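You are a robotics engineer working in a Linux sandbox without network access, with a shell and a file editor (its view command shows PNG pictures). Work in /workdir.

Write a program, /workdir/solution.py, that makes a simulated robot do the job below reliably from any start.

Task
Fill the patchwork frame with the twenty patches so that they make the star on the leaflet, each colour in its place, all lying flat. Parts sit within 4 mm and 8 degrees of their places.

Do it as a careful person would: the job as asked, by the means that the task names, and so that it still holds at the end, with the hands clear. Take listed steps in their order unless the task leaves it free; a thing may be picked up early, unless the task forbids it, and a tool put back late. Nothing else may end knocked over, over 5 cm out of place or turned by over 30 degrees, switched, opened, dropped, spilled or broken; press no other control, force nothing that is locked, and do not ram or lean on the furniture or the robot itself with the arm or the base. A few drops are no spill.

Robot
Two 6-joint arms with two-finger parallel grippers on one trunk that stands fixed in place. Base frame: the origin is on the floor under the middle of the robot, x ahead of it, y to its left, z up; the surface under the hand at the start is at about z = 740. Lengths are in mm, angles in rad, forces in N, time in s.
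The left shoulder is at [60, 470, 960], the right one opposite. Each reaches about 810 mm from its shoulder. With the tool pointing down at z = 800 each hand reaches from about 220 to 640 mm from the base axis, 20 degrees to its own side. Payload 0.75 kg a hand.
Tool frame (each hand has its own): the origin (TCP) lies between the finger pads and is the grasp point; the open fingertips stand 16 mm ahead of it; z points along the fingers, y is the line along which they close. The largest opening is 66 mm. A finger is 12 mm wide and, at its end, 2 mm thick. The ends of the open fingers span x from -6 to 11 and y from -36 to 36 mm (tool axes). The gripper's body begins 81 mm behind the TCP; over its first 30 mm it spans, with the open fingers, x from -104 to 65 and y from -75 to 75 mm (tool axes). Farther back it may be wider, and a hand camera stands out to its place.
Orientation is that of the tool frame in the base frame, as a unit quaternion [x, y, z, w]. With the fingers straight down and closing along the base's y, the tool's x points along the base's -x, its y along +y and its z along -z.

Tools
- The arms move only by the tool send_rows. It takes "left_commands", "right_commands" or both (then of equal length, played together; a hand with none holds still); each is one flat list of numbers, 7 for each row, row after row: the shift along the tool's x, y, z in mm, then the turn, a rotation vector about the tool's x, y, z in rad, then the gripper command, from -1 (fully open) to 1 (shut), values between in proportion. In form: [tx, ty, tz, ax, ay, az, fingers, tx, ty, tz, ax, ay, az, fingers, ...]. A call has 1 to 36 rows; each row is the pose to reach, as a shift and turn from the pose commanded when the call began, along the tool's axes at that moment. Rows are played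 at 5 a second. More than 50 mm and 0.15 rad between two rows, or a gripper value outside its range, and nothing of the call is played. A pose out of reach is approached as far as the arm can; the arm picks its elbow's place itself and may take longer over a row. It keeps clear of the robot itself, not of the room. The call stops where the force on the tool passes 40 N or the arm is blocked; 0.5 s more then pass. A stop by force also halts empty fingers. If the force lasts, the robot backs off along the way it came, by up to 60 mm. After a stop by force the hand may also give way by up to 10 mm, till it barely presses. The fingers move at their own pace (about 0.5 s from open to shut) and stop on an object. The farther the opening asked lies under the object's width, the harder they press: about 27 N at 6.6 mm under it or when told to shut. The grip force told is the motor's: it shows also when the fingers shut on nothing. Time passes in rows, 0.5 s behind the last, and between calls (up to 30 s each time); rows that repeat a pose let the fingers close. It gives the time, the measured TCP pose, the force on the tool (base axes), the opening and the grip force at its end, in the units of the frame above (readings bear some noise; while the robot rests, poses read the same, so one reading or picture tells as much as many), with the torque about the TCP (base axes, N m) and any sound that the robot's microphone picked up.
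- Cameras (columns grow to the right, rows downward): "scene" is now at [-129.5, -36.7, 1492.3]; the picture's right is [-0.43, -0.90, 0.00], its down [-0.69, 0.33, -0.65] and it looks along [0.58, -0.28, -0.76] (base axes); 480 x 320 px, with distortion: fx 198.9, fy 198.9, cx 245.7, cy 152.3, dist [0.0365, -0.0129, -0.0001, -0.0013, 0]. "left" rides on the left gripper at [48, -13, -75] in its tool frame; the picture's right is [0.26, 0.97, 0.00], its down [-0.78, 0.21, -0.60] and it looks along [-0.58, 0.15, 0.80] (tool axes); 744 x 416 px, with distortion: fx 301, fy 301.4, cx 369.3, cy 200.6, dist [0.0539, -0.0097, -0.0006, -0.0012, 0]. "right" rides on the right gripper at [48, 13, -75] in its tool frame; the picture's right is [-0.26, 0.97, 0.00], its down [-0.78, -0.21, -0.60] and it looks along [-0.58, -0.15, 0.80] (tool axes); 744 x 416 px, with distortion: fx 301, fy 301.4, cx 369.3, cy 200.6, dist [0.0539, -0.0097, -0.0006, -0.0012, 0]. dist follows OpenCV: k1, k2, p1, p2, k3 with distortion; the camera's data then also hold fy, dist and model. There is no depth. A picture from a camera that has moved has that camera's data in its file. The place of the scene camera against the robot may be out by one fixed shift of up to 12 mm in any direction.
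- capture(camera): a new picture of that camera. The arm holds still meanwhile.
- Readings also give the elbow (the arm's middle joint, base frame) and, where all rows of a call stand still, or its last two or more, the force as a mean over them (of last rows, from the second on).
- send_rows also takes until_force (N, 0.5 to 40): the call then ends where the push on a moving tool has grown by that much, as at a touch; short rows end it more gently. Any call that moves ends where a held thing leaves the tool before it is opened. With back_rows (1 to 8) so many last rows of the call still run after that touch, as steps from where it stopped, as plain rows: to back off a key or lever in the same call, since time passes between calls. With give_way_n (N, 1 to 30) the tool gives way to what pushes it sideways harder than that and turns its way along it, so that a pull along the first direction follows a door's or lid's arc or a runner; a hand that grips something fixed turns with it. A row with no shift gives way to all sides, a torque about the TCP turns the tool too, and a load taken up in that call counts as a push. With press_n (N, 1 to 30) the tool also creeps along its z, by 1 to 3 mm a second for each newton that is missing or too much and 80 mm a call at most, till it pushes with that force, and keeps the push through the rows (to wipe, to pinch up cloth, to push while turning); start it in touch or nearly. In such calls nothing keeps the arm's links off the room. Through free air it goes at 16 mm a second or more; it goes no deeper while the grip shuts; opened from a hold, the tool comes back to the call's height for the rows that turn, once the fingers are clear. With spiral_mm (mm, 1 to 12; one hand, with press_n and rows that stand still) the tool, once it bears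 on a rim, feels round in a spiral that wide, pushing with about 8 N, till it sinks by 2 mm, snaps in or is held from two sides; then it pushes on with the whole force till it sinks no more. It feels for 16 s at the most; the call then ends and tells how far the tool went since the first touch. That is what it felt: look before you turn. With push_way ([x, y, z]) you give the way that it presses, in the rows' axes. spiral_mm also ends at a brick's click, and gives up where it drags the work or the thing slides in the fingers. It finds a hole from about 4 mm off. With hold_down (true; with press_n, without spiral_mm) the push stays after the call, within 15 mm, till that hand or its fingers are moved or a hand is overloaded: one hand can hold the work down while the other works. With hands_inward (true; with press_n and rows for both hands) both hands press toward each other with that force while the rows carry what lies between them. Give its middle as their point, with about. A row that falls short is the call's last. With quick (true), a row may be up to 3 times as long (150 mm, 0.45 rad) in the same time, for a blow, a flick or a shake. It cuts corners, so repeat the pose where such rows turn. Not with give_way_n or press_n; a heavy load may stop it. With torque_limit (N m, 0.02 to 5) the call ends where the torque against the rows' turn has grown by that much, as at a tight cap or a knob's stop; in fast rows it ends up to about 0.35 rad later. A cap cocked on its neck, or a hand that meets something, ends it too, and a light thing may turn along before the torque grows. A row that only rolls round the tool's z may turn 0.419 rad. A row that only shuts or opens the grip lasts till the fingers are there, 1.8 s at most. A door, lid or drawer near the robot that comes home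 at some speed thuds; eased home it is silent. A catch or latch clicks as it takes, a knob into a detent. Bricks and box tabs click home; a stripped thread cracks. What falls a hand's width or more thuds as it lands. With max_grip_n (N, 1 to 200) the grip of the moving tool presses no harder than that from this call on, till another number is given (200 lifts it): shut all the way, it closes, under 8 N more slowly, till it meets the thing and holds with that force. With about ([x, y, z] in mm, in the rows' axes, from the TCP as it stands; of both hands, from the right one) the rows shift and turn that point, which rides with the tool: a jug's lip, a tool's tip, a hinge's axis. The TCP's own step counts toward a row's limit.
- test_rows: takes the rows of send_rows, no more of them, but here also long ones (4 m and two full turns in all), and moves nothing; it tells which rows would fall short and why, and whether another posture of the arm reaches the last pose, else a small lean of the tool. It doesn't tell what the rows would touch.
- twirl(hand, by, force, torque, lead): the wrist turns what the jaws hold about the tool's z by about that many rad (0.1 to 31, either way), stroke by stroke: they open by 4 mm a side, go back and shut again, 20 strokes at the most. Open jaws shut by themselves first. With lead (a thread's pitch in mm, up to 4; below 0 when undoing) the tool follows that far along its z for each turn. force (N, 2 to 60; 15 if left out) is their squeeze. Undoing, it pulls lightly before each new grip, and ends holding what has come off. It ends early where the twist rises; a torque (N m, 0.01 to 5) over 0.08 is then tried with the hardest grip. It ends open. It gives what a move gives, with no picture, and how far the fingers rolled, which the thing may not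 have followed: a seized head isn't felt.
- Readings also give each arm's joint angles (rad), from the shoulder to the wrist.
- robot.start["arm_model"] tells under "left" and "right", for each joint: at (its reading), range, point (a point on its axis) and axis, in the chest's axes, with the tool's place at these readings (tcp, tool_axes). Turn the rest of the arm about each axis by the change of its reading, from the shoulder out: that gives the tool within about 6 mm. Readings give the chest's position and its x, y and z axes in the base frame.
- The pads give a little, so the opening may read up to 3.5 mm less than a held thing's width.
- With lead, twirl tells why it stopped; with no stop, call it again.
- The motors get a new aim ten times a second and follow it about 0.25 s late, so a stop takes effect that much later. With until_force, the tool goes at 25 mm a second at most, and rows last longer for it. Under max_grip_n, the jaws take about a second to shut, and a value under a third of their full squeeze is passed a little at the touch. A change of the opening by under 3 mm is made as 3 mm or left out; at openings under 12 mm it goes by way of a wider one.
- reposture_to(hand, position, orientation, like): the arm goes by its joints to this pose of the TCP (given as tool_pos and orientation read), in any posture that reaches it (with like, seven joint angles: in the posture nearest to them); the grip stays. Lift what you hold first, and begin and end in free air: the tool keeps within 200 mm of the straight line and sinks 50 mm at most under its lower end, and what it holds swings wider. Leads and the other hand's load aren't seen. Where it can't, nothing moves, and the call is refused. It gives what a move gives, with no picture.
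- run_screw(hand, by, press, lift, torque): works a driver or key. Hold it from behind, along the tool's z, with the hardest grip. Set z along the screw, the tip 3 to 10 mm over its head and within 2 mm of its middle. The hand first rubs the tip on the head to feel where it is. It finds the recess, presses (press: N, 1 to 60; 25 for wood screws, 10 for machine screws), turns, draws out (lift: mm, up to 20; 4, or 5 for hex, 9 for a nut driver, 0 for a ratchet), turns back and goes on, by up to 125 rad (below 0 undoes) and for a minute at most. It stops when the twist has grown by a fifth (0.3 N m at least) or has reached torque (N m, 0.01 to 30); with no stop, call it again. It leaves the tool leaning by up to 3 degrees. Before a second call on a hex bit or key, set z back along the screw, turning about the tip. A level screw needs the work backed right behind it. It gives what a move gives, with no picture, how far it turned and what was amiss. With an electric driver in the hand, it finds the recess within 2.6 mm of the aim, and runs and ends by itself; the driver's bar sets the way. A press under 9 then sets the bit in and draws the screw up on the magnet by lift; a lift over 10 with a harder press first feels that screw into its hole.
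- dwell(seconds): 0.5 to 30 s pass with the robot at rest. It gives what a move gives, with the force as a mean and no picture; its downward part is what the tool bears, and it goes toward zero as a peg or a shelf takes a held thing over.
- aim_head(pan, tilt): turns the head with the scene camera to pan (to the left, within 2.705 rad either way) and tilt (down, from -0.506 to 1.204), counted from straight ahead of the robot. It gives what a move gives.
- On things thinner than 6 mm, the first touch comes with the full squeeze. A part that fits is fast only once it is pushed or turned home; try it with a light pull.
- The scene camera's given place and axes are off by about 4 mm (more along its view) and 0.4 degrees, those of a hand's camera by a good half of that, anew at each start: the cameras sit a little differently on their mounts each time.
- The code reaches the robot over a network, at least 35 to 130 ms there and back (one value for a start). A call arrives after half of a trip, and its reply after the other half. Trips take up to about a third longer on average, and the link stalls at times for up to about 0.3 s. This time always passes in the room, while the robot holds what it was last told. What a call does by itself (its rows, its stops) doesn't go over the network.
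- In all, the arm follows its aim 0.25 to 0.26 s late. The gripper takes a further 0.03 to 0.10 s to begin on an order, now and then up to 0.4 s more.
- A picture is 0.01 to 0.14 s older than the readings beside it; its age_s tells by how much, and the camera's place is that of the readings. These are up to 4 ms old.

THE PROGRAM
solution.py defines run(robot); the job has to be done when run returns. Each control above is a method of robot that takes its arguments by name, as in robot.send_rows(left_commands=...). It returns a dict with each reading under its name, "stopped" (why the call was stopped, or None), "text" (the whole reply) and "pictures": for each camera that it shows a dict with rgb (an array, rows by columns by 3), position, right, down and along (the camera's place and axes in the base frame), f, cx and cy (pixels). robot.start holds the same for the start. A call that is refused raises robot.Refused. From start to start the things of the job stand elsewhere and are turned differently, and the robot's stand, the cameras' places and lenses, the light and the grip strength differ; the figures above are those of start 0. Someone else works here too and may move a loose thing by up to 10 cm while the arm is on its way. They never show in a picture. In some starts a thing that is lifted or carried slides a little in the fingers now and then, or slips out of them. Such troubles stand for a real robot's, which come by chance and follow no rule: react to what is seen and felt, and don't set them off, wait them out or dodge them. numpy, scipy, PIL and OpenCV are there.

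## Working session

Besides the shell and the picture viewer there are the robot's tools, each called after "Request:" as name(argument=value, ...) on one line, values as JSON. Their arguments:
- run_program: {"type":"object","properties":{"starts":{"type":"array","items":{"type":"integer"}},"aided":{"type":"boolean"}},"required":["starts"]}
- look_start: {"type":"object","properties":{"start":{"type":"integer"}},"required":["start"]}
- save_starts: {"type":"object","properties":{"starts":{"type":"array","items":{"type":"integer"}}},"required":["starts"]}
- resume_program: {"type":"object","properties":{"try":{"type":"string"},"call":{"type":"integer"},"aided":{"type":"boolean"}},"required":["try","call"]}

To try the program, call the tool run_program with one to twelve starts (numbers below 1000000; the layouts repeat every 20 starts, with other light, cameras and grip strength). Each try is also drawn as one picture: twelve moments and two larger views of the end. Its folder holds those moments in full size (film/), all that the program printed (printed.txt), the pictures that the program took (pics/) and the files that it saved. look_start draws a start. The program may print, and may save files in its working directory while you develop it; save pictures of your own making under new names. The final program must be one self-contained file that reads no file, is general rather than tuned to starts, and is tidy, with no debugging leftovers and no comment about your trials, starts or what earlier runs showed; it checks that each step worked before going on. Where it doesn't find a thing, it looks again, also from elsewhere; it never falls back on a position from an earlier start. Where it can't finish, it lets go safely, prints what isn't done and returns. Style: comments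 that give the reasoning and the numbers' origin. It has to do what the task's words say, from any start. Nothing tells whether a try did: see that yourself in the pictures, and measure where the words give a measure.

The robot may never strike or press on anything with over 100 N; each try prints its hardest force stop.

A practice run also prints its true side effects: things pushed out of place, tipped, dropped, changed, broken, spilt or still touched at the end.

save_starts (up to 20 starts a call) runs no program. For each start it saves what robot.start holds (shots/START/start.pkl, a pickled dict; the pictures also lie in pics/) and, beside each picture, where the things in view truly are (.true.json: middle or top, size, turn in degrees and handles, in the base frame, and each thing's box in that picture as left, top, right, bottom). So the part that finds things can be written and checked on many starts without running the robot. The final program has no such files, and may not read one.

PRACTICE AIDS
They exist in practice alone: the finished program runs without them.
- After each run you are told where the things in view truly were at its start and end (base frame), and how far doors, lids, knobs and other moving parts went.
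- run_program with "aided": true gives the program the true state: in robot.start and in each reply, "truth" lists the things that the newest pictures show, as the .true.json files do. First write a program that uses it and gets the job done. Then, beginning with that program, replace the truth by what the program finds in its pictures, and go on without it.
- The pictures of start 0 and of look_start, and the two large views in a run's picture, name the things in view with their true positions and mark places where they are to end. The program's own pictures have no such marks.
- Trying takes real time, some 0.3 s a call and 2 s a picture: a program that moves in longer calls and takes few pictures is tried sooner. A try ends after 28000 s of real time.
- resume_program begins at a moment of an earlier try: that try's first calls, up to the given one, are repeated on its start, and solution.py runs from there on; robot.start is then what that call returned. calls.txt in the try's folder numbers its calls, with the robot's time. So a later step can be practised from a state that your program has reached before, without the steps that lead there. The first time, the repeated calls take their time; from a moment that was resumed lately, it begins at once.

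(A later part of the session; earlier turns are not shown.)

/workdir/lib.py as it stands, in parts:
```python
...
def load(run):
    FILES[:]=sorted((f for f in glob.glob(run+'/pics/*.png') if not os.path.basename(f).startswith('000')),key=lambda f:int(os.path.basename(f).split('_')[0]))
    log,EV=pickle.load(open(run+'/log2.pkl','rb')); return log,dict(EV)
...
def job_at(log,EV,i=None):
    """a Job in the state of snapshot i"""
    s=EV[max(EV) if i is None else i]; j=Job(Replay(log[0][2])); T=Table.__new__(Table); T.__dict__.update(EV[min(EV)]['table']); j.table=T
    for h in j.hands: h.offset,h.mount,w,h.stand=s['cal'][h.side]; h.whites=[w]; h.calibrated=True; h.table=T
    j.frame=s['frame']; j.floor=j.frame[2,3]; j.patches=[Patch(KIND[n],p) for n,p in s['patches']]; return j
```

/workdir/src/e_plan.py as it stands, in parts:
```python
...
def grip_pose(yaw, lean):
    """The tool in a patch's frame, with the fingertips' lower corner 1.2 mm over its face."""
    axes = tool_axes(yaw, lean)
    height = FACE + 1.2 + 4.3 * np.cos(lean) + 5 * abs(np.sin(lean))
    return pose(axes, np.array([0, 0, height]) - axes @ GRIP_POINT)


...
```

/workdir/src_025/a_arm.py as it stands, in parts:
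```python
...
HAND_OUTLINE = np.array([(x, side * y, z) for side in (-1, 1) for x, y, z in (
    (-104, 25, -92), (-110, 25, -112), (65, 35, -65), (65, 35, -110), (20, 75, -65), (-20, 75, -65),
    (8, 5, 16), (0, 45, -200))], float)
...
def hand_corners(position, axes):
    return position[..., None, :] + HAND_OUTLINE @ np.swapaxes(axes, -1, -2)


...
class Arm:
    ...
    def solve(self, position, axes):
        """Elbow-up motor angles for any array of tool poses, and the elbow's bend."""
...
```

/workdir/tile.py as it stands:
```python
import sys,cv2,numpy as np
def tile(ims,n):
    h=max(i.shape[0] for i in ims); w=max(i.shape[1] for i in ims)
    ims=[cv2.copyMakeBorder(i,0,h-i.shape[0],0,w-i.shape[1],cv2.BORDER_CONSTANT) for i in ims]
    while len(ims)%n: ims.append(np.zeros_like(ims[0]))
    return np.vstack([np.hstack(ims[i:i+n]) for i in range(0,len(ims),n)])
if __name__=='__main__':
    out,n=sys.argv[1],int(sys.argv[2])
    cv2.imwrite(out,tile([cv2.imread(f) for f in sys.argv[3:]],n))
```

View /workdir/v/a.png

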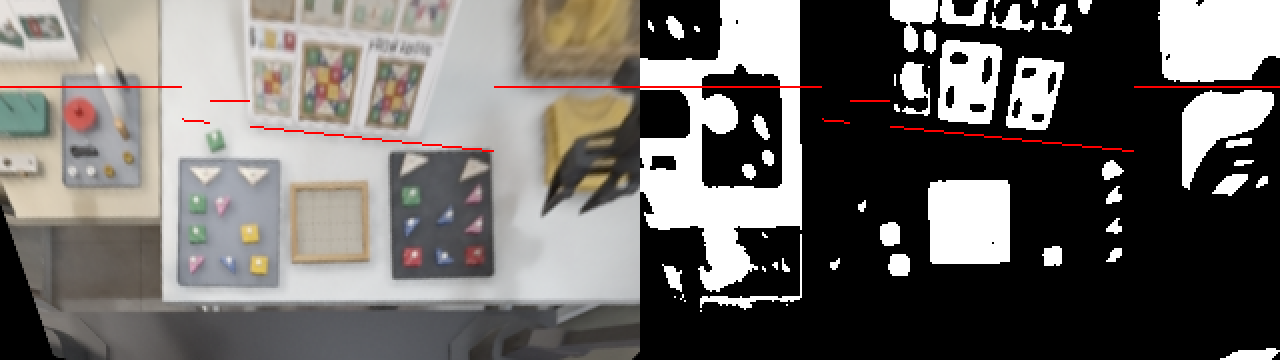

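```bash
cd /workdir; export OMP_NUM_THREADS=1 OPENBLAS_NUM_THREADS=1; cat > t68.py <<'E'
import re,glob,numpy as np
def far(p): return min(np.hypot(p[0]-60,p[1]-s) for s in(470,-470))
ev=[]; runs=[r for r in sorted(glob.glob('runs/0*_*/dev.txt')) if r[5:8] in('017','018','021','022','023','024','028')]
for f in runs:
    L=open(f).read().split('\n')
    for i,l in enumerate(L):
        m=re.search(r'HUNT (\w+) \[ *([-\d.]+) +([-\d.]+)',l)
        if m and 'RECOVER width 0' not in L[i-1]:
            n=re.search(r'note \w+ flat \[ *([-\d.]+) +([-\d.]+)',' '.join(L[i+1:i+3]))
            if n:
                a=np.array(m.groups()[1:],float); b=np.array(n.groups(),float); k=sum('== MOVE' in x for x in L[:i])
                if np.linalg.norm(a-b)>20: ev.append('%s %s mv%d %d mm %d->%d'%(f[5:-8].replace('_start','/'),m.group(1),k,np.linalg.norm(a-b),far(a),far(b)))
print(len(runs),len(ev)); print('; '.join(ev))
E
python3 t68.py; cat > t69.py <<'E'
from lib import *
log,EV=load('runs/028_start816'); j=job_at(log,EV); h=j.hands[1]; print(h.limits.round(2).tolist(),h.upper,h.fore,h.hand,h.shoulder,h.offset)
d=np.array([660,-345,0])/745.; yaw=np.arctan2(d[1],d[0])
for lean in (30,35,40,45,50,55,60):
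    g=grip_pose(yaw,np.radians(lean)); out=[]
    r=np.arange(600,830.); P=h.shoulder*[1,1,0]+r[:,None]*d+[0,0,740]+g[:3,3]; A=np.tile(g[:3,:3],(len(r),1,1))
    q,b=h.solve(P,A)
    for m,bm in ((.05,.38),(.025,.3),(0,.1)): ok=(q[:,1]<h.limits[1,1]-m)&(b>bm); out.append(r[ok].max())
    k=np.argmax(r==out[0]); c=hand_corners(P[0],A[0]); print(lean,out,'q',q[k].round(2),'bend %.2f'%b[k],'lowest',np.sort(c[HAND_OUTLINE[:,2]<0,2])[::2][:3].round())
E
python3 t69.py; cat psim2.out
```

```text
82 17
021/207 cream mv9 85 mm 623->666; 021/208 green mv2 54 mm 562->517; 021/216 green mv1 92 mm 453->471; 021/218 green mv6 93 mm 444->366; 022/300 green mv3 96 mm 517->468; 022/303 cream mv9 70 mm 521->529; 022/304 green mv7 55 mm 474->427; 022/317 cream mv11 50 mm 519->486; 023/305 yellow mv23 54 mm 415->436; 023/402 yellow mv22 108 mm 513->601; 023/403 blue mv17 85 mm 485->399; 023/411 cream mv10 68 mm 682->653; 023/417 blue mv13 68 mm 456->513; 023/418 green mv6 98 mm 443->347; 024/504 green mv6 61 mm 647->699; 028/816 green mv5 96 mm 649->744; 028/828 green mv2 64 mm 561->507
[[-3.05, 3.05], [-1.82, 1.22], [0.03, 3.11], [-3.05, 3.05], [-1.83, 2.2], [-3.05, 3.05]] [ 59.58  -0.   299.99] 299.95977734188773 199.74613711149357 [ 60.1 470.  960. ] [ 0.02  0.    0.   -0.05  0.02 -0.03]Traceback (most recent call last):
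  File "/workdir/t69.py", line 8, in <module>
    for m,bm in ((.05,.38),(.025,.3),(0,.1)): ok=(q[:,1]<h.limits[1,1]-m)&(b>bm); out.append(r[ok].max())
                                                                                             ~~~~~~~~~^^
    return umr_maximum(a, axis, None, out, keepdims, initial, where)
ValueError: zero-size array to reduction operation maximum which has no identity
```

```bash
cd /workdir; ls; cat psim2.out | tail -30; ps aux | grep psim | head
```

```text
__pycache__
an1.py
an2.py
an3.py
an4.py
an5.py
an6.py
an7.py
an8.py
ba1.py
base.py
body.pkl
cal_017_start0.pkl
cal_017_start14.pkl
cal_017_start17.pkl
cal_017_start18.pkl
cal_017_start19.pkl
cal_017_start2.pkl
cal_017_start3.pkl
cal_017_start4.pkl
cal_017_start5.pkl
cal_017_start6.pkl
chk.py
creamD.pkl
e1.py
e2.py
e3.py
e4.py
e5.py
e6.py
e7.py
ed.py
ends.txt
faces.pkl
fd.py
fin.py
fit0.py
fm0.py
fm1.py
fm2.py
fm3.py
fr1.py
fref.pkl
g1.pkl
g1.py
g2.py
g3.py
insp.pkl
kin.py
ld.py
lib.py
mk.sh
mos.py
perr.npy
pics
plot.py
probe_body.py
psim.out
psim.py
psim2.out
q1.py
q2.py
q3.py
q4.py
rows.pkl
runs
sb.sh
sh.py
sheet.py
shots
sm.sh
sol_017.py
solution.py
solution_025.py
src
src_017
src_018
src_023
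src_025
start0
t1.py
t10.py
t11.py
t12.py
t13.py
t14.py
t15.py
t16.py
t17.py
t18.py
t19.py
t2.py
t20.py
t21.py
t22.py
t23.py
t24.py
t25.py
t26.py
t27.py
t28.py
t3.py
t30.py
t31.py
t32.py
t33.py
t34.py
t35.py
t36.py
t37.py
t38.py
t39.py
t4.py
t40.py
t41.py
t42.py
t43.py
t44.py
t45.py
t46.py
t47.py
t48.py
t49.py
t5.pkl
t5.py
t50.py
t51.py
t52.py
t53.py
t54.py
t55.py
t56.py
t57.py
t58.py
t59.py
t6.py
t60.py
t61.py
t62.py
t63.py
t64.py
t65.py
t66.py
t67.py
t68.py
t69.py
t7.py
t8.py
t9.py
tile.py
top0.py
v
vis.py
agent    12591  0.0  0.0   4320  2668 ?        S    10:01   0:00 grep psim
```

```bash
cd /workdir; cat mk.sh; wc -l src/*.py
```

```text
#!/bin/sh
# mk.sh [final]: build solution.py
cd /workdir
python3 - "$1" <<'P'
import glob,sys
parts=[open(f).read().strip('\n') for f in sorted(glob.glob('src/[a-z]_*.py'))]
if sys.argv[1]!='final': parts.append(open('src/dev.py').read().strip('\n'))
open('solution.py','w').write('\n\n\n'.join(parts)+'\n')
P
python3 -m py_compile solution.py && wc -l solution.py
   413 src/a_arm.py
   426 src/b_vision.py
   227 src/c_patch.py
   174 src/d_hand.py
   101 src/dev.py
   146 src/e_plan.py
   629 src/f_job.py
  2116 total
```

```bash
cd /workdir; cat src/e_plan.py; cat t69.py; cat psim.py
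```

```text
# ----------------------------------------------------------------------------
# The star, and how to get a patch to its cell
# ----------------------------------------------------------------------------

# The leaflet's steps, in their order.
STEPS = ((GREEN,), (CREAM,), (PINK, BLUE), (YELLOW, RED))


class Cell:
    """A patch's place in the frame. It is laid a little outward of it, at `packed`: that
    gathers the frame's play in the middle and leaves the last squares 2 mm all round."""

    def __init__(self, kind, place, packed):
        self.kind, self.place, self.packed = kind, place, packed
        self.touch_ups = 0

    def tolerance(self):
        """The task allows 4 mm and 8 degrees; the pictures may be out by 0.7 mm and 1.5 degrees.
        The aim is closer than that, and eases when touching up doesn't get there."""
        return np.array([2.5, np.radians(5)]) * min(1 + 0.1 * self.touch_ups, 1.3)


def star():
    """The leaflet's star is the same at every quarter turn, but for yellow and red taking turns
    in the middle. A right triangle's inscribed circle has a radius of 0.293 of a short side."""
    small, large = 0.293 * CELL, 0.293 * CELL * np.sqrt(2)
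    cells = []
    for quarter in range(4):
        turn = pose(rz(quarter * np.pi / 2))
        for kind, x, y, yaw, (dx, dy) in (
                (GREEN, 1.5 * CELL, 1.5 * CELL, 0, (0.7, 0.7)),
                (CREAM, 2 * CELL - large, 0, 0, (0.7, 0)),
                (BLUE, CELL + small, CELL - small, -np.pi / 2, (1.3, 0.5)),
                (PINK, CELL + small, small - CELL, 0, (1.3, -0.5)),
                ((YELLOW, RED)[quarter % 2], CELL / 2, CELL / 2, 0, (0.7, 0.7))):
            cells.append(Cell(kind, turn @ flat_pose(x, y, 0, yaw), turn @ flat_pose(x + dx, y + dy, 0, yaw)))
    return cells


def deviation(kind, place, wanted):
    """Distance (mm) and turn (rad) between two poses of a patch."""
    return np.linalg.norm((place - wanted)[:2, 3]), abs(wrap(yaw_of(place) - yaw_of(wanted), kind.period))


def widest_way_in(corners, others):
    """The shift of a patch's outline, in the frame's coordinates, that keeps it farthest from the
    rim and from other outlines, and that distance. More than 3.5 mm isn't sought."""
    shifts = ground_grid((-10, 10.1), (-10, 10.1), 0.25, 0).reshape(-1, 3)[:, :2]
    gap = INNER - np.abs(corners + shifts[:, None]).max(axis=(1, 2))
    for other in others:
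        # Two convex outlines are as far apart as along the best of their sides' normals.
        sides = np.vstack([np.roll(outline, 1, axis=0) - outline for outline in (corners, other)])
        normals = np.vstack([sides, -sides])[:, ::-1] * [1, -1]
        normals /= np.linalg.norm(normals, axis=1, keepdims=True)
        apart = (other @ normals.T).min(axis=0) - (corners @ normals.T).max(axis=0)
        gap = np.minimum(gap, (apart - shifts @ normals.T).max(axis=1))
    best = (np.minimum(gap, 3.5) - 0.05 * np.linalg.norm(shifts, axis=1)).argmax()
    return shifts[best], gap[best]


# The pads hold the knob here (tool frame): 4 mm behind the fingertips, in the middle of their width.
GRIP_POINT = np.array([2.5, 0, 12.0])
# A patch is carried with its underside here, 16 mm over the knobs in the frame.
CARRY_Z = 785.0
# Leaning the tool adds up to 120 mm of reach; at 35 degrees its bracket is 13 mm over the knobs.
LEANS = np.radians([-15, -8, 0, 8, 15, 20, 25, 30, 35])
YAWS = np.radians(np.arange(0, 360, 7.5))
# What an extra put-down costs, against 1 for a lean of 26 degrees or a joint near its limit.
REGRIP_COST = 3.0


def grip_pose(yaw, lean):
    """The tool in a patch's frame, with the fingertips' lower corner 1.2 mm over its face."""
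    axes = tool_axes(yaw, lean)
    height = FACE + 1.2 + 4.3 * np.cos(lean) + 5 * abs(np.sin(lean))
    return pose(axes, np.array([0, 0, height]) - axes @ GRIP_POINT)


GRIPS = np.array([[grip_pose(yaw, lean) for yaw in YAWS] for lean in LEANS])


def grip_costs(hands, places):
    """How awkward each grip is on a patch at each place, by place, hand, lean and yaw;
    infinite where the hand can't get there or lift it from there."""
    tools = np.asarray(places)[:, None, None] @ GRIPS
    position, axes = tools[..., :3, 3], tools[..., :3, :3]
    # All of the hand but its fingers stays 8 mm over the knobs in the frame.
    clear = hand_corners(position, axes)[..., HAND_OUTLINE[:, 2] < 0, 2].min(axis=-1) > FLOOR_Z + TALL + 8
    costs = []
    for hand in hands:
        q, bend = hand.solve(position, axes)
        room = hand.room(position, axes)
        to_limit = np.minimum(q - hand.limits[:, 0], hand.limits[:, 1] - q).min(axis=-1)
        cost = ((LEANS[:, None] / 0.45) ** 2 + ramp(bend, 0.8, 0.4) + ramp(to_limit, 0.25, 0.05)
                + ramp(q[..., 4], 0.8, 0.4) + ramp(np.abs(q[..., 3]), 0.5, 1.4) + ramp(room, 40, 10))
        possible = hand.within_reach(position, axes) & hand.within_reach(position + [0, 0, 45], axes)
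        possible &= clear & (room > 10)
        costs.append(np.where(possible, cost, np.inf).astype(np.float32))
    return np.stack(costs, axis=1)


def free_spots(table, frame, patches, kind):
    """Where a patch can be put down for a new grip: poses by spot and turn, and which of them lie
    flat, 10 mm from everything else. Besides the trays and the bare table, the frame's floor
    serves: the frame may cover all the ground that both arms reach."""
    depth, out = table.tray_depth(table.grid), from_middle(frame, table.grid)
    free = ((depth > 8) | ((depth < -4) & table.bare)) & (out > OUTER) & (table.room(table.grid) > 0)
    free = ((free | (out < INNER)) & ~table.taken).astype(np.uint8)
    for patch in patches:
        fill_hull(free, table.cell_of(patch.kind.corners(patch.place)), 0)
    distance = cv2.distanceTransform(free, cv2.DIST_L2, 3) * table.STEP
    middles = ground_grid((230, 600), (-520, 320), 20, 0).reshape(-1, 3)
    middles = middles[sample(distance, table.cell_of(middles)) > 26]
    middles[:, 2] = [table.level(middle, frame) for middle in middles]
    places = np.array([[flat_pose(*middle, yaw) for yaw in YAWS] for middle in middles]).reshape(-1, len(YAWS), 4, 4)
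    corners = kind.corners(places)
    outline = np.concatenate([corners, (corners + np.roll(corners, 1, axis=2)) / 2], axis=2)
    return places, sample(distance, table.cell_of(outline)).min(axis=-1) > 10 + table.STEP


class Move:
    """One hand takes a patch with one grip and carries it to a place: in a cell, or else on a free spot."""

    def __init__(self, cost, hand, patch, grip, place, cell):
        self.cost, self.hand, self.patch, self.grip, self.place, self.cell = cost, hand, patch, grip, place, cell


def cheapest_move(hands, patch, places, cells, finish, failed_yaws):
    """`finish` is what it costs to let go at each place with each grip, and all that follows.
    Grips like those that have just failed cost more."""
    total = finish + grip_costs(hands, [patch.place])
    total += sum(ramp(np.abs(wrap(YAWS - yaw)), 0.8, 0.3) for yaw in failed_yaws)
    at, hand, lean, yaw = np.unravel_index(total.argmin(), total.shape)
    return Move(total.min(), hands[hand], patch, GRIPS[lean, yaw], places[at], cells[at])


def spot_costs(hands, spots, free, finish):
    """What it costs to put a patch down on each spot with each grip and to get it from there to
    where `finish` says, through a second spot if need be."""
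    # Turning the patch on its spot only shifts the grips round.
    turned = (np.arange(len(YAWS))[:, None] + np.arange(len(YAWS))) % len(YAWS)
    costs = np.moveaxis(grip_costs(hands, spots[:, 0])[..., turned], 3, 1)[free] + REGRIP_COST / 2
    for _ in range(2):
        through = costs + (costs + finish).min(axis=(1, 2, 3), keepdims=True)
        finish = np.minimum(finish, through.min(axis=0))
    return through
from lib import *
log,EV=load('runs/028_start816'); j=job_at(log,EV); h=j.hands[1]; print(h.limits.round(2).tolist(),h.upper,h.fore,h.hand,h.shoulder,h.offset)
d=np.array([660,-345,0])/745.; yaw=np.arctan2(d[1],d[0])
for lean in (30,35,40,45,50,55,60):
    g=grip_pose(yaw,np.radians(lean)); out=[]
    r=np.arange(600,830.); P=h.shoulder*[1,1,0]+r[:,None]*d+[0,0,740]+g[:3,3]; A=np.tile(g[:3,:3],(len(r),1,1))
    q,b=h.solve(P,A)
    for m,bm in ((.05,.38),(.025,.3),(0,.1)): ok=(q[:,1]<h.limits[1,1]-m)&(b>bm); out.append(r[ok].max())
    k=np.argmax(r==out[0]); c=hand_corners(P[0],A[0]); print(lean,out,'q',q[k].round(2),'bend %.2f'%b[k],'lowest',np.sort(c[HAND_OUTLINE[:,2]<0,2])[::2][:3].round())
# planner-only simulation: psim.py tag spread n
from lib import *
import multiprocessing as mp
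cv2.setNumThreads(1)
def one(a):
    run,seed,spread=a; log,EV=load(run); j=job_at(log,EV,min(EV)); rng=np.random.default_rng(seed); d=rng.uniform(-spread,spread,2)
    if len(j.patches)<20: return run,seed,d,'few',0,0,0
    for h in j.hands: h.stand=pose(position=(*-d,0))@h.stand
    if os.environ.get('MOVE'):
        outline=ground_grid((-OUTER,OUTER+1),(-OUTER,OUTER+1),OUTER/4,0).reshape(-1,3)
        for _ in range(300):
            a=rng.uniform(0,7); sh=rng.uniform(40,100)*np.array([np.cos(a),np.sin(a),0]); F=pose(position=sh)@j.frame@pose(rz(rng.uniform(-.3,.3))); P=carry(F,outline)
            if j.table.tray_depth(P).max()<-2 and P[:,0].min()>j.table.grid[...,0][j.table.bare&(np.abs(j.table.grid[...,1]-F[1,3])<60)].min()-5 and j.table.room(P).min()>0: j.frame=F; break
        d=np.r_[d,j.frame[:2,3]]
    if not j.reaches_cells(j.frame):
        try: j.frame=pose(position=j.shift_into_reach())@j.frame
        except Impossible: return run,seed,d,'DEAD shift',0,0,0
    inside=0; worst=0
    for n in range(60):
        try: m=j.next_move()
        except Impossible as e:
            st=[p for p in j.patches if p not in j.seated().values() and not np.isfinite(grip_costs(j.hands,[p.place])).any()]
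            return run,seed,d,('far ' if st else 'DEAD ')+str(e).split()[1],n,inside,worst
        if m is None: return run,seed,d,'ok',n,inside,worst
        m.patch.place=m.place.copy(); inside+=(not m.cell) and j.frame_distance(m.place)<INNER; worst=max(worst,m.cost)
    return run,seed,d,'LOOP',n,inside,worst
if __name__=='__main__':
    runs=[r for r in sorted(glob.glob('runs/02[1-47]_*'))]; spread=float(sys.argv[2]); N=int(sys.argv[3])
    t=time.time(); R=mp.Pool(int(os.environ.get('P',4))).map(one,[(runs[k%len(runs)],k,spread) for k in range(N)],1); pickle.dump(R,open('/tmp/psim_%s.pkl'%sys.argv[1],'wb'))
    import collections; print(collections.Counter(r[3].split()[0] for r in R),'moves %.2f'%np.mean([r[4] for r in R if r[3]=='ok']),'in frame %.2f'%np.mean([r[5] for r in R if r[3]=='ok']),'%.0f s'%(time.time()-t))
    for r in R:
        if r[3][:4] in('DEAD','LOOP'): print(r[0][5:],r[1],r[2].round(),*r[3:5])
```

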